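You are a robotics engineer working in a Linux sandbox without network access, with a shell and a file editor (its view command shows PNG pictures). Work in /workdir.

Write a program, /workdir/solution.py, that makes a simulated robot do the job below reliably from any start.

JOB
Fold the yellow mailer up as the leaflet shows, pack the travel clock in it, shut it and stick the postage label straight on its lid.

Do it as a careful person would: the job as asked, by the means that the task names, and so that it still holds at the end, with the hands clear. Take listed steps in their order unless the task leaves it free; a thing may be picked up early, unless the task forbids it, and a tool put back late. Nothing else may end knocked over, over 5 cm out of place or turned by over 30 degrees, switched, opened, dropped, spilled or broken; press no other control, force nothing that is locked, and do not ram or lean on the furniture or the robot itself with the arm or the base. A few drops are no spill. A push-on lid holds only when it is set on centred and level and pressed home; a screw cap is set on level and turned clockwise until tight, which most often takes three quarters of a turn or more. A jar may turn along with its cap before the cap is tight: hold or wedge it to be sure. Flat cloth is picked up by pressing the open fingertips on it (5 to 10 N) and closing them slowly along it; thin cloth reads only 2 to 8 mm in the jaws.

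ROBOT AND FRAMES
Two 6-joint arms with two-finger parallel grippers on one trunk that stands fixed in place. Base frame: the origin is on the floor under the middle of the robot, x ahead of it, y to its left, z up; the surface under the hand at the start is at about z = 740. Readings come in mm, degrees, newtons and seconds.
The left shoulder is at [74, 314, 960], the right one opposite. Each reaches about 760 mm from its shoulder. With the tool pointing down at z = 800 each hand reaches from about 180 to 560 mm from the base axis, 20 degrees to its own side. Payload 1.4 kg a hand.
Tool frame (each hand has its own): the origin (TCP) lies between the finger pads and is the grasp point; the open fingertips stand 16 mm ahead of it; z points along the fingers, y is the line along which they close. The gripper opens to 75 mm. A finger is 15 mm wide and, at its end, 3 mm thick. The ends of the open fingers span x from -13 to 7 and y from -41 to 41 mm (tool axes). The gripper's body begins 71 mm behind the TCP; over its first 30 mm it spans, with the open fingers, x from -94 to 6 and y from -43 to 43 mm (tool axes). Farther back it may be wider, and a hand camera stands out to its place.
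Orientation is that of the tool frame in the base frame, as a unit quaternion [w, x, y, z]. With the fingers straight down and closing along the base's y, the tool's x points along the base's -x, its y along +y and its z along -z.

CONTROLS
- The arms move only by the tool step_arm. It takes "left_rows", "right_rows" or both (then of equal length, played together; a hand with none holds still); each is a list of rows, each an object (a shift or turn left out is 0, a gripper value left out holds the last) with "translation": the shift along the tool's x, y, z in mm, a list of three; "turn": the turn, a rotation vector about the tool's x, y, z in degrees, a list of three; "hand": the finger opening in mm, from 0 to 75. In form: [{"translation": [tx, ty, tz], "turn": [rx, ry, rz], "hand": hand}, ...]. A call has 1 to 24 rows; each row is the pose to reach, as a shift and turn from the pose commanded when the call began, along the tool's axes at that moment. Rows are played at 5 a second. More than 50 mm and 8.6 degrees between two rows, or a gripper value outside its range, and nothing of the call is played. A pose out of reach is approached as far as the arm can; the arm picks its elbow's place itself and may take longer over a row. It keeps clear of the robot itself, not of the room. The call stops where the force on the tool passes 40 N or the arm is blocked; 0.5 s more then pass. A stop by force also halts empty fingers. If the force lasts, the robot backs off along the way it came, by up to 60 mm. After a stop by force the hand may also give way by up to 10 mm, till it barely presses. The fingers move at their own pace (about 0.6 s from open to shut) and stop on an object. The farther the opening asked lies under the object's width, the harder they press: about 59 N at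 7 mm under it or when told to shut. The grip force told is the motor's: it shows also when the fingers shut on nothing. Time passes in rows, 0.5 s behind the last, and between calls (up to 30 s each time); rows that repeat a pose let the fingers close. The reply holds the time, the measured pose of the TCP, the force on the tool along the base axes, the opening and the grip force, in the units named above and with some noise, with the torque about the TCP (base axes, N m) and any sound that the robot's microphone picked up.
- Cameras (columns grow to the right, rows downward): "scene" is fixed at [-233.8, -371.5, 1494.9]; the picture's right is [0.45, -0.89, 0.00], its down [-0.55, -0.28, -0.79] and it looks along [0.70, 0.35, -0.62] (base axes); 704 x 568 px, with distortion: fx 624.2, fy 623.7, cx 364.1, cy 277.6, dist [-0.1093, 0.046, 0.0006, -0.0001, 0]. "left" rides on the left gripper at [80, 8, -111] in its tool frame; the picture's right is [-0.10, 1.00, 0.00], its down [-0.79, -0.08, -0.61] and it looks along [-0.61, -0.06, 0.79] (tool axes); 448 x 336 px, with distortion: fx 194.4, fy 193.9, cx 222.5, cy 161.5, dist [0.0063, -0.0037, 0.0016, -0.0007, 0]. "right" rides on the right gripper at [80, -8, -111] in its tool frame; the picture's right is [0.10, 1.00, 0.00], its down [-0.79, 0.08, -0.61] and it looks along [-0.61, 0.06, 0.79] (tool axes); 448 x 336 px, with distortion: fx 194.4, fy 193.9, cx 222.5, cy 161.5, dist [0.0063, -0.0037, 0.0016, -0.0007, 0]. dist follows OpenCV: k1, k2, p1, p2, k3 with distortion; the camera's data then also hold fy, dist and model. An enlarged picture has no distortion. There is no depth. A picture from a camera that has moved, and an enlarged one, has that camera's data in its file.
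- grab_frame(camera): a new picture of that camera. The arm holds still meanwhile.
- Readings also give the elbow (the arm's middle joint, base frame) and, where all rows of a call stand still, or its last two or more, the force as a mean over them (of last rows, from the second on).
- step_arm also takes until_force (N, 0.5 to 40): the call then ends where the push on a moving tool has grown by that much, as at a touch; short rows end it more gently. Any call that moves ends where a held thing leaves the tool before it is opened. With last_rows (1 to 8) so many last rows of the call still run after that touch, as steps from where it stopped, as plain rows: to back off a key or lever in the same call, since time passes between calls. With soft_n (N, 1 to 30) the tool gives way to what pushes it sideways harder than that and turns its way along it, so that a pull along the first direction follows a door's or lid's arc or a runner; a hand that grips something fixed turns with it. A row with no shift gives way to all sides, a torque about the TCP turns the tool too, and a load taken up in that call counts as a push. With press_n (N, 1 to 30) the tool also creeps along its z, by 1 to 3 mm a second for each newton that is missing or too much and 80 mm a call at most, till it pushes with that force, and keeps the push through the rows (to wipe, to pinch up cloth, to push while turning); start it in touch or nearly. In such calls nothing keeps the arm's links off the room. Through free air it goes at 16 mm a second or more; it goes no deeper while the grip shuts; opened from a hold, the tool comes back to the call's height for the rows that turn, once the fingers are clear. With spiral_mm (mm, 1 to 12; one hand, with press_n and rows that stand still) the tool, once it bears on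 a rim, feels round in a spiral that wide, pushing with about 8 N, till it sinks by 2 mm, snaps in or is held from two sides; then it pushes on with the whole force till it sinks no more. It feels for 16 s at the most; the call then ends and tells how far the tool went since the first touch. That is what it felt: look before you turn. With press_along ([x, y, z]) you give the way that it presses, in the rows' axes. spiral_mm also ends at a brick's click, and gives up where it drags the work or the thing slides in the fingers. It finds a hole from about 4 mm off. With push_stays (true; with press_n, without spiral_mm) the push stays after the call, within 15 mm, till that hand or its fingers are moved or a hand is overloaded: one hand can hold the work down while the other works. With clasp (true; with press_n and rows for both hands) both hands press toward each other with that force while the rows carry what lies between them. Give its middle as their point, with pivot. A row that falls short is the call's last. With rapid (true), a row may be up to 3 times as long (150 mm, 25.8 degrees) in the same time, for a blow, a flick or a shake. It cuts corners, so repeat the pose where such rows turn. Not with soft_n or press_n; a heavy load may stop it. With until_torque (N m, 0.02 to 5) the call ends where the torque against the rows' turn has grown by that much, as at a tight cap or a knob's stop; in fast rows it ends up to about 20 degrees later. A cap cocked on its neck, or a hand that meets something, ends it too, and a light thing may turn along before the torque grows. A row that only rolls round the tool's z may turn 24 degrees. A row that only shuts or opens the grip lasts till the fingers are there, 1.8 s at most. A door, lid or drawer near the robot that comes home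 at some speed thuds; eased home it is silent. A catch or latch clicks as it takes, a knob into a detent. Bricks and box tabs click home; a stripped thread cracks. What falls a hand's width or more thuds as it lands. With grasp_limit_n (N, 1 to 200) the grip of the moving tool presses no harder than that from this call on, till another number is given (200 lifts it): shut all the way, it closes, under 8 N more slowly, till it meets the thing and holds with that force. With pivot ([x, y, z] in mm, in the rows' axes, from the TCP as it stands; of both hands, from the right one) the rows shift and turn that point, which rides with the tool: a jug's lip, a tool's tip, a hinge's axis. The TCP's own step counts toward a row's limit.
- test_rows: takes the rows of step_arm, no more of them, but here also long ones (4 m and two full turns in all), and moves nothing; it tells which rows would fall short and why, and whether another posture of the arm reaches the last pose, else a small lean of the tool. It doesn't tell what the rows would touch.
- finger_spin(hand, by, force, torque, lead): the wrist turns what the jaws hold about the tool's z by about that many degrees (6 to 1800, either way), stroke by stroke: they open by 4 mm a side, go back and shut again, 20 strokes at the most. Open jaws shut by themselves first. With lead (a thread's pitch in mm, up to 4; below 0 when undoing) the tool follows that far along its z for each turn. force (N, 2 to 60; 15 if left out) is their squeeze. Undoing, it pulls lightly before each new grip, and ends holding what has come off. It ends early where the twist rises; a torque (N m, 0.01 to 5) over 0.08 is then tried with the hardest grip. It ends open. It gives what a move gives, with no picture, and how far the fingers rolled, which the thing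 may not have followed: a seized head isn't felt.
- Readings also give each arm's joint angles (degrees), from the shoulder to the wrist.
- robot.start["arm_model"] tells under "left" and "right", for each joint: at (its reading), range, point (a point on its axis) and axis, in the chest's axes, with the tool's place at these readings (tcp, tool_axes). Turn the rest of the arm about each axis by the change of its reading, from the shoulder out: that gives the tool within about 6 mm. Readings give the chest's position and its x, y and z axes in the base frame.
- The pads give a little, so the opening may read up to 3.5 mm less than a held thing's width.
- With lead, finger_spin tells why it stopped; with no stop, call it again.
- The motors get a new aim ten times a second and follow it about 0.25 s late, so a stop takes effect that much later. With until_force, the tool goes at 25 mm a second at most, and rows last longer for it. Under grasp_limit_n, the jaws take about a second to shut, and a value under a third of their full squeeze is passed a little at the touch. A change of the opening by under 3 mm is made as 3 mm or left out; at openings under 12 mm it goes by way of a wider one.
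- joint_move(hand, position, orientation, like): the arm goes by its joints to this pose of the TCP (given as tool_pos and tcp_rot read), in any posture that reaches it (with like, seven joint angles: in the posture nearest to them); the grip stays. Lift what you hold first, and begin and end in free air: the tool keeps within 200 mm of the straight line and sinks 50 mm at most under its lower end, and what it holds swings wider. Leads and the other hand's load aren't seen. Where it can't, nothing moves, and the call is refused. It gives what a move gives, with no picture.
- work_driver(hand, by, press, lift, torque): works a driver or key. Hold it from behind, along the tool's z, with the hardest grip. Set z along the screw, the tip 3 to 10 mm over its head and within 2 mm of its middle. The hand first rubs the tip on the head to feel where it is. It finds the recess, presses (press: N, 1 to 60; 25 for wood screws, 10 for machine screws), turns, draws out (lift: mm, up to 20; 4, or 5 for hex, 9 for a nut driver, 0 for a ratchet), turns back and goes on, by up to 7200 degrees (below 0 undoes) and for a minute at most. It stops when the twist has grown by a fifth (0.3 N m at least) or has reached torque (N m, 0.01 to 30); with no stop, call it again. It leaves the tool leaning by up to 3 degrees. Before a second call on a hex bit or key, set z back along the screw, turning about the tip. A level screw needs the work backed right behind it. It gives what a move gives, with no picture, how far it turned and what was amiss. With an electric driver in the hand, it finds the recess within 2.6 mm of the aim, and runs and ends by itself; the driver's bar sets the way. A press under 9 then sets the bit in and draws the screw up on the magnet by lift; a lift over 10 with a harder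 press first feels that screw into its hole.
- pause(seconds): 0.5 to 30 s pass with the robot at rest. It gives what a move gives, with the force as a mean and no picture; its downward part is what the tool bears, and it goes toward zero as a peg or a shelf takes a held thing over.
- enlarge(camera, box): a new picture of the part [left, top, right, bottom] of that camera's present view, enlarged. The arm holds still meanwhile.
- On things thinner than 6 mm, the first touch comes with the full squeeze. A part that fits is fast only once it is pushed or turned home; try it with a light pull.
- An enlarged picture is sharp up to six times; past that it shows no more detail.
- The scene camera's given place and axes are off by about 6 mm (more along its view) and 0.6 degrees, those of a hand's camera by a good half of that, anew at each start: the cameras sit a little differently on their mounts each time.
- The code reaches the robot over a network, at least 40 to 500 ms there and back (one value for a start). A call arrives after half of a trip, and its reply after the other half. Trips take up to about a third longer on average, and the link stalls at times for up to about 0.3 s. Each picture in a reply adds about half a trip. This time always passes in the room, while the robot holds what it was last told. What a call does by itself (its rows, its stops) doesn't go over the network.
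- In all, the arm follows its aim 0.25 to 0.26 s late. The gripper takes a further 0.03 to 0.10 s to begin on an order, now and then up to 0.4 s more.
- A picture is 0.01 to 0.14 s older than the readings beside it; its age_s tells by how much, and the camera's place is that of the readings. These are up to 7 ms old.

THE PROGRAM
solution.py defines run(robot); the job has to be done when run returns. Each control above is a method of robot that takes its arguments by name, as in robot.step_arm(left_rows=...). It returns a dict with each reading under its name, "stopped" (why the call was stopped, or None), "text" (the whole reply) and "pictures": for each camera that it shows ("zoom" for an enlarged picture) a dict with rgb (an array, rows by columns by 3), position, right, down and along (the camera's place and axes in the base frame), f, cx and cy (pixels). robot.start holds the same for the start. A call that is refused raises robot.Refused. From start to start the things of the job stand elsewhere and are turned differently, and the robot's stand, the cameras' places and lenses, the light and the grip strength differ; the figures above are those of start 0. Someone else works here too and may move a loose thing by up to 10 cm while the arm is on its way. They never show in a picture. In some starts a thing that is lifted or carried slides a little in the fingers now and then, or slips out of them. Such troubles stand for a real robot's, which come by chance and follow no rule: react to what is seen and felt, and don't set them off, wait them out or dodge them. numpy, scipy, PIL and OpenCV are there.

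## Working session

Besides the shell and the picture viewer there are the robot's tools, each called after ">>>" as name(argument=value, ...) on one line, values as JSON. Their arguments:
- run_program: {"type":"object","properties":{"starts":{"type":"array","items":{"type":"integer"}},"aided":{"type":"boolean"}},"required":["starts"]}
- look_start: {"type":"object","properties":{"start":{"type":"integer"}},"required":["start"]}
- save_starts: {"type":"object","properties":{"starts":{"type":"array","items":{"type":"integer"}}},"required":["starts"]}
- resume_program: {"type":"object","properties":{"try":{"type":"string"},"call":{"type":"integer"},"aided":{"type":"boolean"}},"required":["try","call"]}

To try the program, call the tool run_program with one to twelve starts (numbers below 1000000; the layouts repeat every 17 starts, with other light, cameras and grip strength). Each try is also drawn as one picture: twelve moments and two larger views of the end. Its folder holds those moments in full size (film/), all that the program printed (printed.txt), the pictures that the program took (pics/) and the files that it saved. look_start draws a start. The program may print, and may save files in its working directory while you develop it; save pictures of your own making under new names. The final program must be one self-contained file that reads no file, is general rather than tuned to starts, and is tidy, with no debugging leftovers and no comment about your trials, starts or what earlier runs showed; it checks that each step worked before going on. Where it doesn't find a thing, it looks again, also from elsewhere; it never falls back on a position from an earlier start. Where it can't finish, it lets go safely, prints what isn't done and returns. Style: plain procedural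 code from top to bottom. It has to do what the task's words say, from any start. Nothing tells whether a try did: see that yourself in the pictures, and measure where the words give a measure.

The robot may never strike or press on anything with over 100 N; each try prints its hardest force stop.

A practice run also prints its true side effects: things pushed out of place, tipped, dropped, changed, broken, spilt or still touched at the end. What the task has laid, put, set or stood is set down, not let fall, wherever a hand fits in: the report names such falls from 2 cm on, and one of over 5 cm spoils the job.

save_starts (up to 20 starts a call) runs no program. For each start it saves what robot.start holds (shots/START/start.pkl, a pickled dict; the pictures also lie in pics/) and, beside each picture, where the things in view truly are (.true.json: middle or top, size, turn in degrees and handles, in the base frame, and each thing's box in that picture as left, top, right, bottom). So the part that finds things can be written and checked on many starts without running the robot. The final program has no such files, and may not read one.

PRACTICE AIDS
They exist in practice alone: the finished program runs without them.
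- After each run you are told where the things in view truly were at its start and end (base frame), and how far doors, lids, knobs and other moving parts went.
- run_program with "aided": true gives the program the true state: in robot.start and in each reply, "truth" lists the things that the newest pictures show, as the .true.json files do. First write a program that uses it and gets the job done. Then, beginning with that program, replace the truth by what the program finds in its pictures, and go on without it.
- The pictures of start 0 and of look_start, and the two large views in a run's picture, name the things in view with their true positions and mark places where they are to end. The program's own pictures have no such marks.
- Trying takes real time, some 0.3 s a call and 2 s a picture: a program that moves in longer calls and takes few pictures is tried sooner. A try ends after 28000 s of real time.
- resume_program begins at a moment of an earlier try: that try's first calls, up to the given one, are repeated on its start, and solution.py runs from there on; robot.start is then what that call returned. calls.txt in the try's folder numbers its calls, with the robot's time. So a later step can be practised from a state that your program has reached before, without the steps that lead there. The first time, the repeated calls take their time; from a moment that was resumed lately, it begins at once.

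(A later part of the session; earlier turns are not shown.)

View /workdir/pics/m.png

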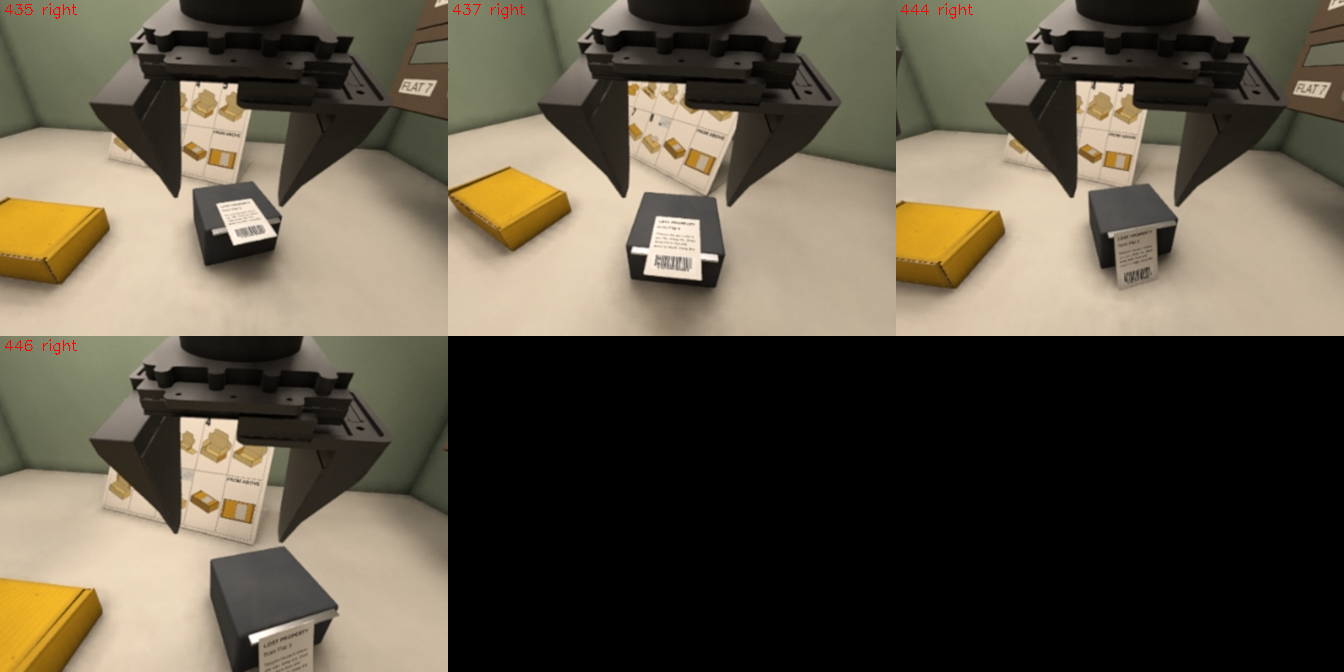

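```bash
cd /workdir && cat src/g_fold.py
```

```text
# ---------------------------------------------------------------- folding

# A crease springs back the less, the longer it is held.
SET_TIME = 15


def own(side, p):
    """A point or direction in the mailer's frame, given with x toward the hand's own side."""
    return np.array([SIGN[side] * p[0], p[1], p[2]], float)


def pad(side, gap=0, x=6.5, z=17.4):
    """A point on the outer finger's pad (the inner finger's with a negative gap); by default its foremost corner."""
    return np.array([x, -SIGN[side] * gap / 2, z])


def at(side, p, heading=90, lean=0, tilt=0, point=None):
    """Tool pose that puts a point of the tool at a place on the mailer (x toward the hand's own side)."""
    return S['M'] @ tip_at(own(side, p), rot(Z, 90) @ hand_axes(side, heading, lean, tilt), pad(side) if point is None else point)


def raised(T, height):
    return pose([0, 0, height]) @ T


def rise(side, height, hand=None):
    go(side, raised(S['aim'][side], height), hand)


def parked(side):
    return at(side, (165, -20, 135), 60, 25)


def shifted(T, x=0, y=0, z=0):
    """A pose shifted along the mailer's axes."""
    return pose(S['M'][:3, :3] @ [x, y, z]) @ T


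def hold_down(side, x, y, gap=50, lean=40, force=16, heading=90, before=0, z=CARD):
    """Press the mailer on the table with both fingertips, coming down that much before the place."""
    T = at(side, (x, y, z), heading, lean)
    go(side, [shifted(T, 0, -before, 70), shifted(T, 0, -before, 12), raised(T, 8)], gap)
    go(side, [raised(T, -1), (T, -force * Z)], rows=3)


def let_up(side, height=70, before=0):
    T = S['aim'][side]
    go(side, [(T, S['push'][side][2] / 2 * Z), T, raised(T, 3), raised(T, 8), shifted(T, 0, -before, 12), shifted(T, 0, -before, height)])


def catch_edge(side, x, y, heading, finger, gap, force):
    """Get a fingertip under a flat panel: press the pad on its edge and rock the finger on the table."""
    inward = finger * np.array([-cosd(heading), -sind(heading), 0])
    push = own(side, force * inward)

    def stance(past, z, lean=0, tilt=10, turn=10):
        return at(side, np.array([x, y, z]) + past * inward, heading + finger * turn, lean, finger * tilt, pad(side, finger * gap))
    go(side, [stance(-11, 50), stance(-10, 8)], gap)
    go(side, [(stance(past, 0), share * push - 2.5 * Z) for past, share in ((-10, 0), (2, .4), (-1, 1))], mm=4, rows=3)
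    go(side, [(stance(-1, 0, 22, 10, 9), push - 1.5 * Z), (stance(1, 0, 38, 26, 0), push)], rows=4)


def turn_up(side, x, y, heading, finger, length, force, top, seconds=0, start=0):
    """Get a finger behind a panel's free edge, turn the panel up about its crease and let it spring back."""
    gap = 40 if heading < 45 else 32
    inward = finger * np.array([-cosd(heading), -sind(heading), 0])

    def stance(a, load=1, back=0):
        out, along = sind(a) * Z - cosd(a) * inward, cosd(a) * Z + sind(a) * inward
        overlap = np.interp(a, [45, 85], [5, 10]) * out if start < 10 else 12 * (sind(max(a, 60)) * Z - cosd(max(a, 60)) * inward)
        p = np.array([x, y, CARD / 2]) + (length - back) * inward + length * out - overlap - 2 * along
        push = force * np.interp(a, [0, 130], [.75, 1.3]) * along - np.interp(a, [20, 45, 85], [3.5, 2.2, 0]) * out
        tilt = finger * np.interp(a, [50, 95, 130], [26, 0, -10])
        return at(side, p, heading, 38, tilt, pad(side, finger * gap)), own(side, load * push)
    if start < 10:
        catch_edge(side, x, y, heading, finger, gap, force + 3.6)
    else:
        outside = stance(start, 0, 15)[0]
        go(side, [raised(outside, 28), outside], gap)
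        go(side, [stance(start, 0), stance(start + 3, .8)], mm=6, rows=2)
    go(side, [stance(a) for a in np.linspace(max(25, start), top, int(top / 12))], mm=6)
    if seconds:
        wait(seconds)
    go(side, [stance(.85 * top, .6), stance(.7 * top, .3), stance(.55 * top, 0), stance(.35 * top, 0), stance(.35 * top, 0, 22)], rows=2)


def reach_axes(side, places):
    """An orientation, as upright as may be, in which the shut fingertips reach all these places with room to spare."""
    for lean in (10, 0, 22, 34, -10):
        for heading in (30, 60, 5, 85):
            R = hand_axes(side, heading, lean)
            if all(wrist_points(side, tip_at(p + d, R)) is not None for p in places for d in (0, 70 * Z, (-25, 0, -25))):
                return R
    return None


def touch_spots(goal):
    """For each hand a spot on the flat blank, far from the other hand's, with its way to the goal and the hand's orientation."""
    spots = [(x, y, CARD) for x, y in mirrored([(115, 0), (165, 0), (105, 75), (60, -70), (55, 150), (30, 205)])]
    here, there, middle = apply(S['M'], spots), apply(goal, spots), apply(S['M'], [0, 50, 0])

    def rank(pair):
        apart = min(here[pair[0], 1] - here[pair[1], 1], there[pair[0], 1] - there[pair[1], 1], 215)
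        return .2 * np.linalg.norm(here[pair] - middle, axis=1).sum() + .3 * np.linalg.norm(here[pair].mean(0) - middle) - apart
    for pair in sorted(map(list, np.ndindex(len(spots), len(spots))), key=rank)[:14]:
        turns = [reach_axes(side, [1.2 * here[k] - .2 * there[k], 1.35 * there[k] - .35 * here[k]]) for side, k in zip(SIDES, pair)]
        if all(R is not None for R in turns):
            return zip(SIDES, here[pair], there[pair] - here[pair], turns)
    raise Failed('the flat mailer is out of reach')


def slide_blank(goal):
    """Drag the flat blank to a place with two fingertips. It follows them by about 70 %, so go in strokes."""
    marks = [(-110, 0, 0), (110, 0, 0), (0, 150, 0)]
    for _ in range(14):
        miss = np.linalg.norm(apply(goal, marks) - apply(S['M'], marks), axis=1).max()
        if miss < 14:
            return
        downs, strokes = [], []
        for side, p, d, R in touch_spots(between(S['M'], goal, min(1, 80 / miss))):
            A, B = tip_at(p - .2 * d, R, pad(side)), tip_at(p + 1.2 * d + 4 * d / miss, R, pad(side))
            push = S['M'][:3, :3].T @ (2.2 * d / max(np.linalg.norm(d), 8) - 6 * Z)
            downs.append([raised(A, 60), raised(A, 8)])
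            strokes.append([(A, -6 * Z), (A, push), (B, push), (B, -4 * Z), raised(B, 12)])
        move(*downs, hands=(0, 0))
        move(*strokes, mm=15, rows=2)
        find_blank()
    raise Failed('the flat mailer could not be slid to the working place')


def take_front_wall(side, height, lean):
    T = at(side, (45, -51.5 - height * cosd(S['angles']['front']), height), 90, lean, S['angles']['front'] - 89)
    go(side, raised(T, 85 - height), 30)
    go(side, [T, (T, None, 0)], rows=3)


def slide_box(goal):
    """Slide the mailer to a place: between both hands once its side walls stand, else by its raised front wall."""
    if {'left outer', 'right outer'} <= S['locked']:
        for M, stops, mm in ((S['M'], ((135, 70, 0), (110, 28, 0)), 35), (S['M'], ((91, 28, 0), (90, 28, 3)), 6),
                             (goal, ((90, 28, 3),), 8), (goal, ((90, 28, 0), (110, 28, 0), (135, 70, 0)), 15)):
            S['M'] = M
            move(*[[(at(side, (x, 0, z), 90, 44, 0, pad(side, 0, -3)), own(side, -force * X), 60) for x, z, force in stops]
                   for side in SIDES], mm=mm, rows=3)
        return
    go('left', parked('left'))
    take_front_wall('right', 35, 28)
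    go('right', goal @ inv(S['M']) @ S['aim']['right'], mm=8, rows=3)
    S['M'] = goal
    back_out('right')


def raise_wing():
    move(at('left', (140, 110, 80), 10, 5, 10), at('right', (60, 135, 90), 90, 35))
    hold_down('right', 35, 148, 70, 35, 20)
    turn_up('left', 116.8, 156, 0, 1, 40.2, 2.4, 88)
    rise('left', 50)
    let_up('right', 70)
    S['angles']['left wing'] = 45


def break_creases():
    """Lift the blank by its left wing against the held front wall, then against the held floor."""
    def handle(a, crease=51.5, x=92, load=0):
        T = S['M'] @ about([0, crease, CARD / 2], X, a) @ inv(S['M']) @ on_panel('left wing', -x, 158)
        return T @ tip_at([0, 0, 0], rot(Z, 4) @ axes(X, x=-Y)), load * np.array([0, -sind(a), cosd(a)])

    def drag(x):
        S['M'] = flat(x, S['place'][1, 3], -90)
        go('left', handle(0), mm=10, rows=3)
    move(raised(handle(0, x=150)[0], 40), at('right', (60, -60, 90), 90, 38))
    go('left', [handle(0, x=135), handle(0)], 22, mm=20)
    grip('left', 0)
    drag(max(S['place'][0, 3], S['edge'] + 82))
    hold_down('right', 30, -70, 14, 38, 20)
    go('left', [handle(a, -51.5, load=1) for a in (15, 30, 45, 57, 68, 68, 68, 68)] + [handle(a, -51.5) for a in (54, 40, 26)], mm=25)
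    let_up('right', 50)
    go('left', handle(0), mm=25)
    drag(S['place'][0, 3])
    hold_down('right', 0, 5, 50, 38, 16)
    go('left', [handle(a, load=1.8) for a in (15, 32, 50, 68)], mm=15, hold=10)
    go('left', [handle(50), handle(33)], mm=15)
    grip('left', 22)
    go('left', handle(33, x=150))
    let_up('right', 90)
    rise('left', 50)
    S['angles'].update(front=27, back=32)


def twist_wing(side, angle, rest):
    """Take a wing of the upright lid by its faces and turn it to an angle, then back to where it will rest."""
    def handle(a, r=27):
        T = on_panel(name, SIGN[side] * (76.6 + r), 163, angles={name: a})
        return T @ pose(R=axes(own(side, (-1, -1, 0)), x=own(side, (1, -1, 0))))
    name = side + ' wing'
    now = S['angles'].get(name, 0)
    go(side, [raised(handle(now, 75), 15), handle(now)], 36)
    grip(side, 0)
    go(side, [handle(a) for a in np.linspace(now, angle, 9)[1:]], hold=8)
    go(side, [handle(a) for a in np.linspace(angle, rest, 4)[1:]])
    grip(side, 30)
    go(side, raised(handle(rest, 75), 15))
    S['angles'][name] = rest


def set_back_wall():
    def behind(a, x=86):
        r, drop = (133, 20) if a < 90 else (113, 0)
        T = at('right', (x, 56 + r * cosd(a), r * sind(a) - drop), np.interp(a, [45, 90], [90, 100]), 38)
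        return T, np.interp(a - rest, [0, 15, 100], [0, 1.6, 2.1]) * np.array([0, -sind(max(a, 90)), cosd(max(a, 90))])
    rest = S['angles']['back']
    first = pose(S['M'][:3, 1] * 16) @ behind(rest)[0]
    move(at('left', (180, 0, 90), 90, 35), [at('right', (120, 40, 120), 90, 38), pose(S['M'][:3, :3] @ [25, 0, 55]) @ first])
    hold_down('left', 172, 0, 70, 35, 25)
    go('right', first, 0)
    go('right', [behind(a) for a in np.linspace(rest, 90, 5)], mm=15)
    go('right', [behind(a) for a in np.linspace(102, 148, 5)], mm=15)
    wait(SET_TIME)
    go('right', [(behind(a)[0], None) for a in (130, 110, 90, 68)] + [behind(68, 140)[0]], mm=20)
    let_up('left')
    S['angles']['back'] = 82


def watch(side, target=(70, 0, 25), heading=45, lean=28, distance=120):
    """Tool pose from which the hand's camera sees a place past the fingertips."""
    return at(side, target, heading, lean, point=[0, 0, 16 + distance])


def set_front_wall():
    move(at('left', (100, -35, 90), 70, 34), at('right', (90, -70, 90), 90, 38), hands=(14, 32))
    hold_down('left', 42, 11, 14, 36, 25, 70, 35)
    turn_up('right', 45, -99.6, 90, -1, 48.1, 4, 146, SET_TIME, S['angles']['front'])
    rise('right', 60)
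    go('right', parked('right'))
    let_up('left', 70, 30)
    S['angles']['front'] = 82


def hold_box(side):
    """Make room with the other hand, then press on the floor between the walls, or on the front wall once that is fast."""
    go(OTHER[side], at(OTHER[side], (160, -25, 110), 45, 20))
    if 'front' in S['locked']:
        take_front_wall(side, 25, 36)
        go(side, S['aim'][side], push=-15 * Z, rows=3)
    else:
        hold_down(side, 45, -12, 24, 31, 20, 81, 9)


def release_box(side, height=70):
    if 'front' in S['locked']:
        back_out(side, 30, 55)
    else:
        let_up(side, height)


def fold_ear(side, wall):
    """Sweep an ear far past its right angle with a fingertip, low down so that its wall stays put."""
    def stance(a, load=1, r=39, wider=0):
        T = inv(S['M']) @ on_panel(name, SIGN[side] * (84.9 + r), np.interp(a, [0, 70], [63, 70]) * way, -2, {name: a})
        if wall == 'back':
            posture = 0, np.interp(a, [0, 50], [0, 38]), 26
        else:
            posture = 88, np.interp(a, [0, 80], [20, 44]), np.interp(a, [60, 120], [-27, -12])
        gap = 0 if wall == 'back' else 32 + wider
        return at(side, own(side, T[:3, 3]), *posture, pad(side, -gap, 3)), load * np.interp(a, [0, 15, 130], [0, 1, 1.5]) * T[:3, 2], gap
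    name, way = '%s %s ear' % (side, wall), 1 if wall == 'back' else -1
    first = stance(-14, 0, 66, 20)
    go(side, [(raised(first[0], 60), *first[1:]), first, stance(-21, 0, 42, 20)])
    go(side, [stance(a) for a in (0, 20, 40, 60, 80, 100, 116, 130)], rows=2)
    wait(SET_TIME)
    go(side, [stance(115, .5), stance(90, 0), stance(65, 0), stance(45, 0), raised(stance(45)[0], 60)])
    S['angles'][name] = 83


def fold_ears(side):
    hold_box(OTHER[side])
    if S['angles'][side + ' wing'] > 22:
        twist_wing(side, -25, 5)
    for wall in ('front', 'back'):
        if S['angles']['%s %s ear' % (side, wall)] < 72:
            go(side, at(side, (150, -25, 105), 50, 20))
            fold_ear(side, wall)
    go(side, watch(side, (95, 0, 25), 60))
    release_box(OTHER[side])


def raise_side_wall(side):
    hold_box(OTHER[side])
    turn_up(side, 193, 0, 0, 1, 104.5, 1.1, 95)
    rise(side, 60)
    release_box(OTHER[side])
    S['angles'].update({side + ' outer': 43, side + ' top': 3, side + ' inner': 3})


def rolling(side, outer, roll, tilt, force, gap, r=41, inward=0):
    """The hand with its inner fingertip on the inner wall, at these angles of the outer wall and of the roll."""
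    top = min(.7 * roll, 75)
    T = inv(S['M']) @ on_panel(side + ' inner', SIGN[side] * (143.1 + r), 0, -2,
                               {side + ' outer': outer, side + ' top': top, side + ' inner': roll - top})
    return at(side, own(side, T[:3, 3]), 0, 34, tilt, pad(side, -gap)), force * T[:3, 2] - own(side, inward * X), gap


def roll_side_wall(side):
    """Stand the side wall up with the inner finger and roll it over the ears."""
    rest, roll = S['angles'][side + ' outer'], S['angles'][side + ' top'] + S['angles'][side + ' inner']
    if roll < 45:
        first = rolling(side, max(rest - 18, 10), 0, 22, 0, 14, 56)
        go(side, [raised(first[0], 50), first], 14)
        go(side, [rolling(side, *p) for p in ((rest - 5, 0, 22, .5, 14, 41, 1), (70, 8, 20, 1.1, 14), (86, 16, 15, 1.2, 14))], mm=10)
        go(side, [rolling(side, 86, 16 + gap / 8, 15, 1.2, gap) for gap in range(20, 57, 6)])
        way = [(86, 50, 15, 1.5, 56), (86, 75, 15, 1.8, 56), (86, 95, 15, 2, 56)]
    else:
        first = rolling(side, rest - 6, roll - 6, 24, 0, 64)
        go(side, [raised(first[0], 40), first], 64)
        way = [(rest + 6, roll, 24, 1, 52), (78, roll, 18, 1.8, 52)]
    go(side, [rolling(side, *p) for p in way + [(86, 110, 15, 2.2, 56), (86, 125, 15, 2.2, 56), (88, 135, 10, 1, 45)]], mm=6)


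def pinch_side_wall(side):
    way = [rolling(side, 89, a, tilt, 1, gap) for a, tilt, gap in ((150, 6, 34), (162, 3, 26))]
    go(side, way + [(at(side, (84, 0, 11), 0, 33, 1), -2 * Z, gap) for gap in (18, 0)], rows=3)
    grip(side, 0, grasp_limit_n=30)


def stand_wall(side, wall):
    """Take the front or back wall by its ear and turn it upright."""
    def handle(a, bend=70):
        R = axes(-way * own(side, (sind(lean), cosd(lean), 0)), x=way * own(side, X))
        return on_panel(ear, SIGN[side] * (124 + 3 * way), 69 * way, angles={wall: a, ear: bend}) @ tip_at([0, 0, 0], R, pad(side))
    way, now, ear = 1 if wall == 'back' else -1, S['angles'][wall], '%s %s ear' % (side, wall)
    lean = 31 + 12 * way
    go(side, [handle(90) @ pose(-50 * Z), handle(now)], 30)
    grip(side, 0)
    go(side, [(handle(a), -f * Z) for a, f in ((now, 3), ((now + 90) / 2, 8), (91, 10), (90, 1))] + [handle(90, 86)], rows=2)
    grip(side, 22)
    go(side, [handle(90, 80) @ pose(-20 * Z), handle(90, 68) @ pose(-50 * Z)])
    S['angles'][wall] = max(now, 82)


def seating(side, a, gap=None):
    return at(side, (80, -3, 11 - a / 8), 0, 31, -a, pad(side, -(gap or 9 + .6 * a)))


def seat_tab(side):
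    """Rock the pinch inward: the inner fingertip rubs the inner wall down until its tab sits in the slot."""
    go(side, (S['aim'][side], -10 * Z), rows=3, grasp_limit_n=36)
    for angles in ((4, 8), (12, 16), (20, 24)):
        go(side, [(seating(side, a), own(side, (2, 0, -18))) for a in angles], rows=3)


def leave_side_wall(side):
    go(side, (S['aim'][side], -3 * Z), rows=3)
    grip(side, 30, 3)
    go(side, seating(side, 20, 34), 42, rows=2, grasp_limit_n=200)
    go(side, [at(side, (82, -5, 40), 0, 34, -5), at(side, (86, -5, 80), 0, 34)], 60)


def lock_side_wall(side):
    """Roll a side wall over the ears and seat its tab; the other hand stands the front and back walls up if they are still loose."""
    other, clicks = OTHER[side], S['clicks']
    loose = [wall for wall in ('front', 'back') if wall not in S['locked']]
    hold_box(other)
    roll_side_wall(side)
    S['angles'].update({side + ' outer': 52, side + ' top': 33, side + ' inner': 70, side + ' front ear': 82, side + ' back ear': 82})
    release_box(other, 52)
    for wall in loose:
        stand_wall(other, wall)
    go(other, parked(other))
    pinch_side_wall(side)
    for again in range(3):
        if again:
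            go(side, (seating(side, 0), -6 * Z), rows=4, grasp_limit_n=30)
        for wall in loose:
            stand_wall(other, wall)
        go(other, parked(other))
        seat_tab(side)
        if S['clicks'] > clicks:
            S['locked'] |= {side + part for part in (' outer', ' top', ' inner', ' front ear', ' back ear')} | {'front', 'back'}
            S['angles'].update(dict.fromkeys(S['locked'], 90))
            break
    leave_side_wall(side)
```

```bash
cd /workdir && ./seg 79 1 296 330 200
```

```text
#296 L(-95 0 13) e(1 3 -1) f(0 -1 1) o42.3 M 387 45 741 y-89 t0 | 
#297 L(-87 -6 78) e(-1 -1 -2) f(0 -1 1) o60.2 M 387 43 741 y-89 t0 | 
== lock_side_wall left 297 
#298 L(-113 -41 128) e(0 2 1) f(0 0 0) o74.9 R(112 -43 129) e(-1 0 2) f(-1 1 -1) o74.9 | 
 fit 0.92 s0.000 d(10 -4 0.6) F=90/88 B=90/88 L=-4/-1 lo=90/90 lt=90/76 li=90/103 lbe=90/89 lw=-1/0 rfe=67/42
== inspect 300 
#301 L(-165 -17 135) e(0 3 0) f(0 0 0) o74.9 R(102 -40 129) e(-1 0 2) f(-1 1 -1) o74.9 | 
#302 R(44 -51 85) e(-1 0 0) f(0 0 0) o30.4 | 
#303 R(44 -53 35) e(-1 -1 0) f(0 0 0) o2.4 M 387 43 742 y-88 t0 | 
#304 R(33 -44 35) e(0 0 0) f(0 0 0) o2.4 M 397 54 742 y-89 t0 | F=90 
#305 L(-153 -27 135) e(0 3 0) f(0 0 0) o74.9 R(69 -50 79) e(0 1 0) f(0 0 0) o30.4 M 397 54 741 y-89 t0 | 
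== slide_box 305 
#306 L(-114 -43 128) e(-1 1 1) f(0 0 -1) o74.9 R(113 -45 127) e(-1 -1 0) f(0 0 0) o74.9 | 
 fit 0.96 s0.001 d(1 3 -0.2) rfe=67/42
== inspect 308 
#309 L(-115 -46 128) e(0 1 2) f(0 0 -1) o74.9 R(156 -26 109) e(-4 -1 -1) f(1 -1 1) o74.9 | 
#310 L(-44 -51 84) e(1 0 -1) f(-1 0 1) o30.4 | 
#311 L(-43 -53 23) e(2 -2 -2) f(-2 0 2) o2.4 M 397 54 742 y-89 t0 | 
#312 L(-47 -53 20) e(-2 -2 -5) f(-1 0 -12) o2.4 M 397 54 741 y-89 t0 | 
#313 R(184 -6 9) e(1 -2 -2) f(0 0 1) o39.9 | 
#314 R(171 -6 4) e(-3 -2 1) f(-4 0 -3) o40.2 M 397 54 742 y-89 t0 | 
#315 R(165 6 17) e(-9 6 8) f(-4 0 0) o40.2 M 398 55 742 y-89 t0 | ro=3 rt=7 ri=6 
#316 R(117 -2 92) e(54 -2 -4) f(0 0 0) o39.9 M 397 54 741 y-89 t0 | ro=0 rt=11 ri=-1 
#317 R(54 1 97) e(-9 1 1) f(0 -1 1) o39.9 | 
#318 R(176 -1 65) e(-1 -1 2) f(-1 1 -2) o39.9 M 397 54 742 y-89 t0 | 
#319 R(178 -1 126) e(1 -1 2) f(-2 2 -3) o39.9 | 
#320 L(-76 -50 71) e(1 1 1) f(0 0 -1) o29.7 M 397 54 741 y-89 t0 | 
== raise_side_wall right 320 
#321 L(-114 -41 128) e(-1 2 2) f(0 0 -1) o74.9 R(112 -44 128) e(-1 -1 1) f(0 0 -1) o74.9 | 
 fit 0.96 s0.001 d(-1 -1 -0.0) rt=4/11 rfe=67/42
== inspect 323 
#324 R(159 -27 111) e(-1 -2 1) f(0 0 0) o74.9 | 
#325 L(-44 -53 83) e(1 -1 -2) f(-1 0 1) o29.7 | 
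#326 L(-45 -54 23) e(0 -3 -2) f(-1 0 2) o2.4 M 395 54 742 y-89 t0 | 
#327 L(-47 -54 21) e(-2 -3 -4) f(-1 0 -12) o2.4 M 395 54 741 y-89 t0 | 
#328 R(185 -8 11) e(2 -5 0) f(0 0 0) o39.9 | 
#329 R(170 -6 4) e(-4 -3 1) f(-4 0 -2) o40.2 M 395 54 742 y-89 t0 | 
#330 R(156 3 19) e(-18 3 10) f(0 -1 1) o39.9 | ro=3 rt=22 ri=6 
#296 M 379 186 743 y-90 t1 | 
== pinch_side_wall left 296 
#297 R(97 -22 21) e(0 -2 -3) f(0 0 1) o30.0 | 
#298 R(99 -22 21) e(2 -2 -3) f(0 0 1) o1.9 M 379 188 743 y-90 t1 | rfe=71 
#299 L(-86 2 11) e(-2 2 0) f(1 0 -2) o8.4 R(91 -14 21) e(3 1 2) f(-1 0 -1) o1.9 M 382 187 745 y-88 t3 | lt=60 li=119 rfe=82 rbe=87 
#300 R(87 -16 21) e(0 0 2) f(0 0 -1) o22.1 M 381 188 744 y-89 t2 | rbe=82 
#301 R(90 -33 68) e(-2 0 1) f(0 0 -1) o22.1 | 
#302 R(98 16 26) e(-2 1 2) f(0 0 0) o30.0 | 
#303 R(97 17 26) e(-2 2 2) f(0 0 0) o2.2 | rbe=71 
#304 R(87 10 23) e(-1 1 4) f(0 1 -1) o1.9 M 380 188 742 y-89 t0 | rbe=87 
#305 R(86 11 21) e(-1 2 2) f(0 0 0) o22.1 | rbe=82 
#306 R(113 -18 56) e(0 1 0) f(0 0 0) o22.1 | 
#307 R(162 -19 137) e(-3 1 2) f(0 0 0) o22.1 | F=85 B=84 
#308 L(-89 -1 9) e(-5 -1 -2) f(1 -1 -7) o8.4 M 380 188 742 y-90 t0 | 
#309 L(-89 -4 7) e(-2 -1 -4) f(-3 -2 -13) o10.1 M 379 188 742 y-89 t0 | lt=63 li=116 
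#310 L(-86 -5 7) e(3 -2 -5) f(-3 -2 -13) o14.6 M 379 182 741 y-88 t0 | lt=77 li=104 
#311 L(-86 -5 6) e(5 -2 -7) f(-4 -1 -14) o19.4 M 379 180 742 y-88 t0 | lt=81 li=99 heard: click
== seat_tab left 311 
#312 L(-79 4 12) e(12 7 -1) f(-3 1 -3) o19.4 M 382 174 743 y-90 t1 | 
#313 L(-83 -2 10) e(8 1 -3) f(-2 0 -2) o30.5 M 382 175 741 y-90 t0 | F=88 B=88 lt=79 
#314 L(-95 -3 14) e(1 0 -1) f(0 0 0) o42.5 M 381 181 741 y-90 t0 | 
#315 L(-86 -4 79) e(0 1 -1) f(0 -1 1) o60.5 M 382 180 741 y-90 t0 | 
== lock_side_wall left 315 
#316 L(-114 -44 126) e(0 -1 -1) f(0 0 1) o74.9 R(111 -42 130) e(-3 1 3) f(0 0 -1) o74.9 | 
 fit 0.94 s0.001 d(8 -6 0.0) F=90/88 B=90/88 lo=90/90 lt=90/79 li=90/100 lfe=90/89 lbe=90/89 lw=1/4
== inspect 318 
#319 L(-122 -38 126) e(0 0 -1) f(0 0 1) o74.9 R(162 -28 108) e(2 -3 -2) f(0 0 1) o74.9 | 
#320 L(-47 -51 84) e(-2 0 -1) f(0 0 0) o30.2 | 
#321 L(-44 -50 24) e(1 1 -1) f(-1 0 2) o2.4 M 384 180 742 y-90 t0 | F=90 
#322 L(-46 -51 22) e(-1 1 -3) f(-1 -1 -12) o2.4 M 384 180 741 y-90 t0 | 
#323 R(182 -4 11) e(-2 0 0) f(0 0 0) o40.1 | !rfeeder=4
#324 R(171 -4 4) e(-3 -1 1) f(-4 0 -2) o40.3 | !rfeeder=3
#325 R(166 6 19) e(-8 6 10) f(-6 1 -2) o40.3 M 384 182 741 y-89 t0 | ro=5 rt=4 ri=3 !rfeeder=0
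#326 R(123 -4 88) e(61 -4 -8) f(-1 0 0) o40.1 | ro=48 rt=10 ri=8 rfe=86 rbe=84 !rfeeder=1
#327 R(58 -3 97) e(-5 -3 1) f(-1 1 0) o40.1 | ro=90 rfe=90 
#328 R(177 -1 64) e(1 -1 1) f(-1 1 -1) o40.1 M 384 182 742 y-89 t0 | ro=43 rt=1 ri=1 rfe=86 
#329 R(175 3 128) e(-2 3 5) f(-1 2 -2) o40.1 | 
#330 L(-76 -50 69) e(2 1 0) f(0 0 1) o29.5 M 384 182 741 y-89 t0 | 
== raise_side_wall right 330 
#296 L(-163 -21 135) e(2 -1 0) f(0 0 0) o74.9 R(88 -44 125) e(-1 1 -2) f(0 0 1) o74.9 | 
#297 R(45 -51 85) e(0 1 0) f(0 0 0) o30.5 | 
#298 R(44 -51 35) e(-1 0 0) f(0 0 1) o2.4 M 393 19 742 y-91 t0 | 
#299 R(21 -53 36) e(1 1 1) f(0 0 -1) o2.4 M 393 41 742 y-91 t1 | F=90 
#300 L(-138 -17 135) e(1 0 0) f(0 0 0) o74.9 R(71 -52 77) e(2 -1 -2) f(0 0 0) o30.5 M 394 42 741 y-91 t0 | 
== slide_box 300 
#301 L(-114 -43 127) e(-1 0 1) f(0 0 -1) o74.9 R(113 -43 126) e(0 1 0) f(0 0 0) o74.9 | 
 fit 0.94 s0.000 d(3 3 -0.4)
== inspect 303 
#304 L(-117 -47 127) e(-1 0 1) f(0 0 -1) o74.9 R(159 -24 109) e(-1 1 -1) f(0 0 1) o74.9 | 
#305 L(-45 -51 85) e(0 0 0) f(0 0 0) o30.5 | 
#306 L(-44 -52 24) e(1 0 -1) f(-1 0 1) o2.6 M 394 41 742 y-91 t0 | 
#307 L(-46 -54 21) e(-1 -3 -4) f(-1 0 -13) o2.6 | 
#308 R(184 -4 12) e(0 -1 1) f(0 0 0) o40.1 | 
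#309 R(171 -3 4) e(-3 0 1) f(-4 0 -3) o40.3 M 394 42 741 y-91 t0 | 
#310 R(169 5 13) e(-5 5 5) f(-3 -1 1) o40.3 M 394 42 742 y-91 t0 | ro=4 rt=2 
#311 R(123 -4 88) e(60 -4 -8) f(-1 -1 0) o40.1 M 394 43 741 y-91 t0 | ro=47 rt=11 ri=10 rbe=84 
#312 R(59 -2 96) e(-3 -2 0) f(-1 0 0) o40.1 | ro=90 rt=8 ri=7 rfe=89 
#313 R(177 0 63) e(0 0 0) f(0 0 0) o40.1 M 394 43 742 y-91 t0 | ro=43 rt=1 ri=1 rfe=86 
#314 R(176 0 122) e(-1 0 -1) f(1 -2 2) o40.1 | 
#315 L(-77 -51 70) e(0 0 0) f(0 0 0) o29.5 M 394 42 741 y-91 t0 | 
== raise_side_wall right 315 
#316 L(-113 -43 127) e(0 0 0) f(0 0 0) o74.9 R(113 -43 127) e(0 0 1) f(0 0 0) o74.9 | 
 fit 0.95 s0.000 d(-1 -0 0.0) ro=41/42
== inspect 318 
#319 R(161 -25 111) e(1 0 1) f(0 0 0) o74.9 | 
#320 L(-46 -50 85) e(-1 1 0) f(0 0 0) o29.5 | 
#321 L(-46 -54 24) e(-1 -2 -1) f(0 0 0) o2.6 M 392 42 742 y-91 t0 | 
#322 L(-48 -56 22) e(-3 -5 -3) f(0 0 -14) o2.6 M 392 42 741 y-91 t0 | 
#323 R(200 -1 39) e(2 -1 0) f(0 0 -1) o14.4 | 
#324 R(90 0 95) e(-2 0 0) f(-1 0 0) o14.2 M 392 42 742 y-91 t0 | ro=90 rt=6 ri=5 rfe=90 rbe=90 
#325 R(102 1 92) e(-5 1 3) f(-1 0 -1) o55.9 | rt=11 ri=10 
#326 R(70 3 27) e(-3 3 4) f(1 0 -2) o45.1 M 392 42 741 y-91 t0 | ro=88 rt=99 ri=22 
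== roll_side_wall right 326 
#327 L(-77 -50 70) e(1 1 1) f(0 0 0) o29.5 | 
#328 L(-164 -19 137) e(1 1 2) f(0 0 -1) o29.5 | 
#329 R(76 7 21) e(-8 7 10) f(0 1 -6) o8.6 M 395 54 745 y-91 t2 | ro=90 rt=71 ri=109 
#330 | 
== pinch_side_wall right 330 
```

```bash
cd /workdir && cat > seg <<'E'
#!/bin/bash
# ./seg run start from to : log lines between call numbers
d=$(ls -d /workdir/runs/$(printf %03d $1)_* | grep -E "start$2(_|$)" | head -1)
awk -v a=$3 -v b=$4 '/^#/{n=substr($1,2)+0} n>=a&&n<=b' $d/notes.txt | sed 's/ t[0-9]* / /; s/  */ /g; s/stops so far.*stopped in/STOP/; s/ stops so far.*//' | cut -c1-${5:-170}
E
./seg 79 1 0 297 | grep -E 'rfe|==' | tail -32 | cut -c1-150; cat src/f_fit.py
```

```text
== slide_blank 59 
== calibrate 116 
== raise_wing 126 
== inspect 129 
== break_creases 148 
== inspect 151 
== set_back_wall 160 
== inspect 163 
== set_front_wall 174 
== inspect 177 
== slide_box 182 
== inspect 185 
== fold_ears left 206 
== inspect 209 
#215 R(63 -13 26) e(-3 -4 -2) f(1 -1 1) o31.8 M 392 54 741 y-89 t0 | rfe=140 
#217 R(117 -14 89) e(-1 1 1) f(0 -1 1) o31.8 | F=65 rfe=67 
== fold_ears right 224 
 fit 0.98 s0.000 d(-1 0 0.3) F=64/65 rfe=68/67 rbe=77/80
== inspect 227 
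== raise_side_wall left 238 
== inspect 241 
== roll_side_wall left 248 
#250 L(-67 12 31) e(6 12 9) f(-1 0 -2) o45.1 R(100 -15 40) e(3 13 8) f(-1 -3 0) o29.7 | lo=95 li=64 lfe=109 lbe=109 rfe=51 
#251 R(99 -16 39) e(2 13 7) f(-1 -3 0) o0.0 M 390 54 741 y-90 t0 | lfe=107 lbe=106 rfe=71 
#252 L(-70 11 28) e(3 11 6) f(-1 -1 -1) o45.1 R(91 -18 15) e(4 -2 -4) f(0 0 2) o0.0 M 379 56 741 y-98 t0 | lo=90 li=74 lfe=89 lbe=95 rfe=60 rbe=93 
== pinch_side_wall left 262 
#263 R(96 -19 25) e(-1 1 1) f(0 0 0) o30.1 M 385 50 743 y-90 t1 | rfe=46 
#264 R(97 -20 25) e(-1 1 1) f(0 0 0) o0.0 | rfe=60 
#265 R(91 -19 16) e(4 -4 -3) f(0 0 1) o0.0 M 385 51 742 y-90 t0 | rfe=42 
== seat_tab left 277 
== seat_tab left 293 
== lock_side_wall left 297 
# ---------------------------------------------------------------- following the mailer's shape

NAMES = list(PANELS)


def panel_map():
    """The number of the panel at each square millimetre of the flat blank."""
    raster = np.full((501, 501), -1, np.int32)
    for k, name in enumerate(NAMES):
        cv2.fillPoly(raster, [np.int32(np.array(PANELS[name][3]) + 250.5)], k)
    return raster


PANEL_MAP = panel_map()


def panel_at(points):
    cell = np.clip(points[..., :2] + 250.5, 0, 500).astype(int)
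    return PANEL_MAP[cell[..., 1], cell[..., 0]]


def panel_edges():
    """Points on all panels' outlines: place, outward normal, panel, and the crease that they lie on or -1."""
    rows = np.array([[*e, k] for k, name in enumerate(NAMES) for e in edge_points(PANELS[name][3], 5)])
    own, beyond = rows[:, 4].astype(int), panel_at(rows[:, :2] + 3.5 * rows[:, 2:4])
    parents = np.array([NAMES.index(PANELS[name][0] or 'floor') for name in NAMES])
    crease = np.where(beyond < 0, -1, np.where(parents[own] == beyond, own, np.where(parents[beyond] == own, beyond, -1)))
    return np.c_[rows[:, :2], np.full(len(rows), CARD / 2)], np.c_[rows[:, 2:4], np.zeros(len(rows))], own, crease


EDGE, EDGE_OUT, EDGE_PANEL, EDGE_CREASE = panel_edges()


def fill_convex(mask, view, points, value=1):
    c = apply(inv(view['pose']), points)
    if (c[:, 2] > 5).any():
        cv2.fillConvexPoly(mask, cv2.convexHull(np.int32(np.round(pixels(view, c)))), value)


def hand_mask(view):
    """Where the two hands are in a picture."""
    mask = np.zeros(view['rgb'].shape[:2], np.uint8)
    for side, (T, gap, _) in view['tools'].items():
        for k, part in enumerate(hand_parts(gap)):
            if side != view['name'] or k not in (1, 2):
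                fill_convex(mask, view, apply(T, part))
    return cv2.dilate(mask, np.ones((7, 7), np.uint8))


def prepare(view):
    rgb = cv2.GaussianBlur(view['rgb'].astype(np.float32), (0, 0), .6)
    light = rgb[..., :2].mean(2) + 10
    view['tint'] = np.clip(((light - 10 - rgb[..., 2]) / light - .22) / .36, 0, 1)
    view['shade'], view['yellow'], view['hands'] = np.log(light), yellow_mask(view), hand_mask(view)
    return view


def placed_edges(angles, faces, chosen=slice(None)):
    """The edge points on the given faces (+1: the inside) and their outward normals, in the mailer's frame."""
    T = np.array(list(panel_poses(angles).values()))[EDGE_PANEL[chosen]]
    points = EDGE[chosen] + np.outer(faces, Z) * CARD / 2
    return np.einsum('nij,nj->ni', T[:, :3, :3], points) + T[:, :3, 3], np.einsum('nij,nj->ni', T[:, :3, :3], EDGE_OUT[chosen])


def shape_mask(view, M, angles):
    """Where the mailer should be in a picture."""
    mask = np.zeros(view['yellow'].shape, np.uint8)
    for name, T in panel_poses(angles).items():
        for z in (0, CARD / 2, CARD):
            cv2.fillPoly(mask, [np.int32(project(view, apply(M @ T, [(x, y, z) for x, y in PANELS[name][3]])) * 8)], 1, shift=3)
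    return mask


def shown_edges(view, M, angles):
    """The edge points that a picture should show: numbers, faces, pixels, outward directions, and which are on the outline."""
    eye, backs = apply(inv(M), view['pose'][:3, 3]), [inv(T) for T in panel_poses(angles).values()]
    eyes = np.array([apply(B, eye) for B in backs]) - Z * CARD / 2
    near = np.sign(eyes[EDGE_PANEL, 2])
    points, out = placed_edges(angles, near)
    bent = np.array([abs(angles.get(name, 0)) > 30 for name in NAMES] + [True])
    ok = bent[EDGE_CREASE] & (np.abs(eyes[EDGE_PANEL, 2]) > .04 * np.linalg.norm(points - eye, axis=1))
    for k, B in enumerate(backs):
        p = apply(B, points) - Z * CARD / 2
        crossing = p + (eyes[k] - p) * (p[:, 2] / (p[:, 2] - eyes[k, 2] + 1e-9))[:, None]
        ok &= ~((p[:, 2] * eyes[k, 2] < 0) & (panel_at(crossing) == k))
    faces = np.where((((eye - points) * out).sum(1) > 0) & (EDGE_CREASE < 0), 0, near)
    points = placed_edges(angles, faces)[0]
    C = inv(view['pose']) @ M
    q = pixels(view, apply(C, points))
    ok &= (apply(C, points)[:, 2] > 20) & (q > 6).all(1) & (q < np.array(view['tint'].shape[::-1]) - 7).all(1)
    chosen = np.nonzero(ok)[0]
    chosen = chosen[view['hands'][np.int32(q[chosen, 1]), np.int32(q[chosen, 0])] == 0]
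    points, out, q = points[chosen], out[chosen], q[chosen]
    face_normals = np.array([B[2, :3] for B in backs])[EDGE_PANEL[chosen]]
    normal = (pixels(view, apply(C, points + np.cross(face_normals, out))) - q)[:, ::-1] * [-1, 1] * near[chosen, None]
    normal /= np.linalg.norm(normal, axis=1)[:, None] + 1e-9
    return chosen, faces[chosen], q, normal, sample(shape_mask(view, M, angles), q + 2 * normal) == 0


def edge_steps(view, q, normal, outline, reach):
    """Along each normal, where the yellow ends (on the outline) or its shade changes (within it), and how clearly."""
    steps = np.arange(-reach - 1, reach + 1.1, .5)
    line = q[:, None] + steps[:, None] * normal[:, None]
    tint, shade = sample(view['tint'], line), sample(view['shade'], line)
    fall = np.where(outline[:, None], tint[:, :-4] - tint[:, 4:], 1.5 * np.abs(shade[:, :-4] - shade[:, 4:]) * tint[:, :-4] * tint[:, 4:])
    return strongest(fall * (1 - .3 * np.abs(steps[2:-2]) / reach), steps[2:-2])


def match(view, M, angles):
    """How well a shape of the mailer covers the yellow in a picture and lies on its edges."""
    _, _, q, normal, outline = shown_edges(view, M, angles)
    edges = (np.minimum(edge_steps(view, q, normal, outline, 2)[1], .3) - .15)[~outline].sum() / .15 if len(q) else 0
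    return 3 * edges - ((shape_mask(view, M, angles) != view['yellow']) & (view['hands'] == 0)).sum()


def scan_crease(views, name, candidates):
    """Set a crease to the angle that fits the pictures best."""
    S['angles'][name] = float(max(candidates, key=lambda a: sum(match(v, S['M'], {**S['angles'], name: a}) for v in views)))


def refine(views, loose, reaches=(10, 6, 4, 3)):
    """Fit the mailer's place and its creases, the loose ones above all, to the pictures. Gives the share of the outline found."""
    M0, angles0 = S['M'], dict(S['angles'])
    names = [name for name in NAMES[1:] if (angles0[name] or name in loose) and name not in S['locked']]
    x = np.zeros(3 + len(names) + 6 * len(views))
    scale = np.r_[20, 20, 10, [8 if name in loose else 3 for name in names], [1, 1, 1, .25, .25, .25] * len(views)]

    def unpack(x):
        cameras = [v['pose'] @ twist(d) for v, d in zip(views, x[3 + len(names):].reshape(-1, 6))]
        return M0 @ flat(*x[:3], z=0), {**angles0, **{n: angles0[n] + d for n, d in zip(names, x[3:])}}, cameras

    def misses(x):
        M, angles, cameras = unpack(x)
        return np.concatenate([((pixels(v, apply(inv(C) @ M, placed_edges(angles, faces, chosen)[0])) - q) * normal).sum(1)
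                               for v, C, (chosen, faces, q, normal, _) in zip(views, cameras, found)])
    for reach in reaches:
        M, angles, cameras = unpack(x)
        found, shown = [], 1
        for view, C in zip(views, cameras):
            chosen, faces, q, normal, outline = shown_edges({**view, 'pose': C}, M, angles)
            shift, height = edge_steps(view, q, normal, outline, reach)
            found.append([a[height > .2] for a in (chosen, faces, q + shift[:, None] * normal, normal, outline)])
            shown += outline.sum()
        outline = np.concatenate([f[4] for f in found])
        r = misses(x)
        jac = np.array([(misses(x + .01 * e) - r) / .01 for e in np.eye(len(x))]).T
        step = np.zeros(len(x))
        for width in np.geomspace(reach, max(.8, reach / 4), 8):
            w = np.where(outline, 1, .25 * (reach < 5)) / (1 + ((r + jac @ step) / width) ** 2) ** 2
            step = -np.linalg.solve(jac.T * w @ jac + np.diag(6 / scale ** 2), jac.T @ (w * r) + 6 * x / scale ** 2)
        x = x + step
    S['M'], S['angles'], _ = unpack(x)
    return (np.abs(misses(x))[outline] < 1.5).sum() / shown


def relocate(views):
    """Search a wide area for the mailer in its known shape."""
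    points = placed_edges(S['angles'], np.zeros(len(EDGE)))[0][::5]
    shifts = np.array([(x, y, 0) for x in range(-150, 151, 6) for y in range(-150, 151, 6)])
    votes = [cv2.GaussianBlur(np.where(v['hands'], .7, v['yellow']).astype(np.float32), (0, 0), 3) for v in views]
    best = (0, S['M'])
    for turn in range(-48, 49, 6):
        M = S['M'] @ flat(0, 0, turn, 0)
        score = sum(sample(vote, project(v, apply(M, points) + shifts[:, None])).mean(1) for v, vote in zip(views, votes))
        best = max(best, (score.max(), pose(shifts[score.argmax()]) @ M), key=lambda b: b[0])
    S['M'] = best[1]


def stray_share(views):
    """The share of the mailer's yellow that lies outside its fitted shape."""
    stray, whole = 0, 1
    for view in views:
        shape = shape_mask(view, S['M'], S['angles'])
        parts = cv2.connectedComponents(np.uint8(view['yellow'] & (view['hands'] == 0)))[1]
        mailer = (parts > 0) & np.isin(parts, parts[shape > 0])
        stray += (mailer & (cv2.dilate(shape, np.ones((7, 7))) == 0)).sum()
        whole += mailer.sum()
    return stray / whole


def survey(views, ranges, shapes):
    """Bring the mailer's place and its creases up to date, and tell how well they fit the pictures (1 at best).

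    ranges tells which creases may have moved and how far; the shapes are tried in turn until one fits."""
    M, results = S['M'], []
    for wide, angles in [(wide, angles) for wide in (False, True) for angles in shapes]:
        S['M'], S['angles'] = M, dict(angles)
        if wide:
            relocate(views)
        refine(views, (), (16, 10, 6))
        for name in NAMES:
            if name in ranges and name not in S['locked']:
                scan_crease(views, name, np.arange(ranges[name][0], ranges[name][1] + 1, 4))
        results.append((refine(views, ranges) - 3 * stray_share(views), S['M'], S['angles']))
        fitted(results[-1][0], stray_share(views), inv(M) @ S['M'])
        if results[-1][0] > .85:
            break
    score, S['M'], S['angles'] = max(results, key=lambda r: r[0])
    return score


def on_panel(name, x, y, z=CARD / 2, angles=None):
    """The frame of a panel at a point of it, in the base frame."""
    return S['M'] @ panel_poses({**S['angles'], **(angles or {})})[name] @ pose([x, y, z])
```

```bash
cd /workdir && ./seg 79 1 238 296 190; ./show 79_1 all 299-300 2 600
```

```text
#238 R(46 -13 75) e(1 -1 2) f(-1 0 -1) o24.1 | 
== raise_side_wall left 238 
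#239 L(-111 -41 126) e(2 2 -1) f(0 -1 1) o74.9 R(114 -45 127) e(0 -1 1) f(0 0 -1) o74.9 | 
 fit 0.98 s0.000 d(1 -0 -0.2) lo=42/43
== inspect 241 
#242 L(-160 -22 110) e(0 3 0) f(0 0 0) o74.9 | 
#243 R(45 -13 11) e(0 -1 0) f(0 0 0) o23.8 | 
#244 R(49 -19 -3) e(4 -7 -6) f(1 -1 -18) o23.8 | 
#245 L(-199 0 39) e(-2 0 -1) f(0 0 0) o14.3 | 
#246 L(-90 1 95) e(3 1 -1) f(0 -1 2) o14.3 | lo=91 lt=7 li=6 lfe=91 lbe=91 
#247 L(-103 2 88) e(4 2 -1) f(-1 -2 3) o56.0 | lo=94 lfe=98 lbe=100 
#248 L(-66 13 34) e(7 13 12) f(-1 1 -5) o45.5 | B=69 lo=99 lt=48 li=56 lfe=114 lbe=121 
== roll_side_wall left 248 
#249 R(45 -8 55) e(0 4 0) f(0 0 0) o23.8 | lbe=119 
#250 L(-67 12 31) e(6 12 9) f(-1 0 -2) o45.1 R(100 -15 40) e(3 13 8) f(-1 -3 0) o29.7 | lo=95 li=64 lfe=109 lbe=109 rfe=51 
#251 R(99 -16 39) e(2 13 7) f(-1 -3 0) o0.0 M 390 54 741 y-90 t0 | lfe=107 lbe=106 rfe=71 
#252 L(-70 11 28) e(3 11 6) f(-1 -1 -1) o45.1 R(91 -18 15) e(4 -2 -4) f(0 0 2) o0.0 M 379 56 741 y-98 t0 | lo=90 li=74 lfe=89 lbe=95 rfe=60 rbe=93 
#253 R(90 -18 15) e(3 -2 -4) f(0 0 2) o22.0 | rbe=112 
#254 R(92 -31 66) e(0 2 0) f(0 0 0) o22.0 | rbe=80 
#255 R(99 22 35) e(-1 1 3) f(0 0 -1) o30.1 M 383 55 741 y-95 t0 | B=67 lbe=92 rw=-3 
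#256 R(98 23 36) e(-1 3 4) f(0 0 -1) o2.1 M 384 55 742 y-93 t0 | rbe=66 
#257 L(-73 9 27) e(0 9 4) f(0 -1 -1) o45.5 R(88 15 27) e(0 6 8) f(-2 2 -4) o2.1 M 388 54 741 y-92 t0 | B=90 lo=83 li=77 lbe=89 rbe=84 
#258 R(90 12 21) e(2 3 2) f(-1 0 0) o22.0 M 387 54 741 y-92 t0 | rbe=80 
#259 R(115 -17 57) e(1 3 2) f(0 0 0) o22.0 | 
#260 R(167 -19 134) e(2 1 -1) f(0 0 0) o22.0 | F=81 B=83 L=1 
#261 L(-85 2 11) e(-1 2 0) f(0 0 -1) o8.4 M 386 49 743 y-89 t1 | lo=91 lt=57 li=122 
#262 | 
== pinch_side_wall left 262 
#263 R(96 -19 25) e(-1 1 1) f(0 0 0) o30.1 M 385 50 743 y-90 t1 | rfe=46 
#264 R(97 -20 25) e(-1 1 1) f(0 0 0) o0.0 | rfe=60 
#265 R(91 -19 16) e(4 -4 -3) f(0 0 1) o0.0 M 385 51 742 y-90 t0 | rfe=42 
#266 R(90 -18 16) e(2 -3 -3) f(0 0 1) o22.0 | 
#267 R(92 -34 68) e(0 0 1) f(0 0 -1) o22.0 | 
#268 R(99 17 27) e(0 2 3) f(0 1 -1) o30.1 | 
#269 R(101 18 27) e(1 3 3) f(-1 1 -2) o2.1 | rbe=69 
#270 R(90 16 26) e(2 6 7) f(-1 0 -2) o2.1 | rbe=86 
#271 R(89 11 19) e(1 2 0) f(0 -2 1) o22.0 | rbe=80 
#272 R(113 -21 56) e(0 -2 1) f(-1 1 -2) o22.0 | 
#273 R(166 -19 134) e(1 1 -1) f(0 0 0) o22.0 | lt=59 
#274 L(-86 1 9) e(-2 1 -2) f(0 0 -9) o8.4 | 
#275 L(-88 -2 8) e(-1 1 -3) f(-2 -1 -15) o10.8 M 385 50 742 y-89 t0 | lt=63 li=117 
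#276 L(-87 -2 8) e(2 1 -4) f(-3 0 -15) o15.4 M 387 47 741 y-88 t0 | lt=68 li=112 
#277 L(-85 -2 8) e(5 1 -5) f(-3 0 -15) o19.9 M 388 45 741 y-87 t0 | lt=72 li=108 
== seat_tab left 277 
#278 L(-86 -4 7) e(-1 -1 -4) f(-1 -2 -2) o8.8 M 380 50 742 y-89 t0 | lt=67 li=113 
#279 R(97 -21 22) e(0 0 -1) f(0 0 1) o30.1 | 
#280 R(98 -21 21) e(0 -1 -2) f(0 0 1) o0.0 | 
#281 R(93 -22 16) e(6 -6 -3) f(0 1 1) o0.0 | rbe=83 
#282 R(93 -21 16) e(5 -6 -3) f(0 1 0) o22.0 M 380 50 741 y-89 t0 | rbe=80 
#283 R(93 -31 67) e(1 2 1) f(0 0 0) o22.0 M 380 50 742 y-89 t0 | 
#284 R(100 16 27) e(1 1 2) f(-1 1 -2) o30.1 | 
#285 R(100 16 27) e(1 2 2) f(0 1 -2) o2.1 M 380 50 741 y-89 t0 | rbe=70 
#286 R(89 11 23) e(2 2 4) f(-1 2 -3) o2.1 M 381 51 742 y-88 t0 | lw=0 rbe=87 
#287 R(88 11 20) e(0 1 1) f(0 0 0) o22.0 M 381 51 741 y-88 t0 | B=88 rbe=80 
#288 R(111 -19 56) e(-3 1 0) f(0 -1 1) o22.0 M 381 51 742 y-88 t0 | 
#289 R(163 -20 133) e(-2 0 -2) f(1 -1 2) o22.0 | L=-3 
#290 L(-87 -5 7) e(-3 -2 -4) f(0 -1 -7) o8.8 M 381 51 742 y-89 t0 | 
#291 L(-89 -8 5) e(-2 -5 -6) f(-3 -1 -15) o10.5 M 381 51 741 y-89 t0 | lt=69 li=111 
#292 L(-82 -5 5) e(7 -2 -6) f(-4 0 -14) o14.0 M 385 42 741 y-88 t0 | L=-5 lt=77 li=103 
#293 L(-79 -5 5) e(11 -2 -7) f(-4 1 -15) o19.2 M 385 39 741 y-87 t0 | lt=79 heard: click
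== seat_tab left 293 
#294 L(-75 3 11) e(16 6 -1) f(-3 1 -2) o19.2 M 388 35 744 y-89 t1 | 
#295 L(-80 1 11) e(11 4 -2) f(-1 0 -2) o30.1 M 388 36 741 y-89 t0 | F=88 L=-2 lt=76 
#296 L(-95 0 13) e(1 3 -1) f(0 -1 1) o42.3 M 387 45 741 y-89 t0 | 
```

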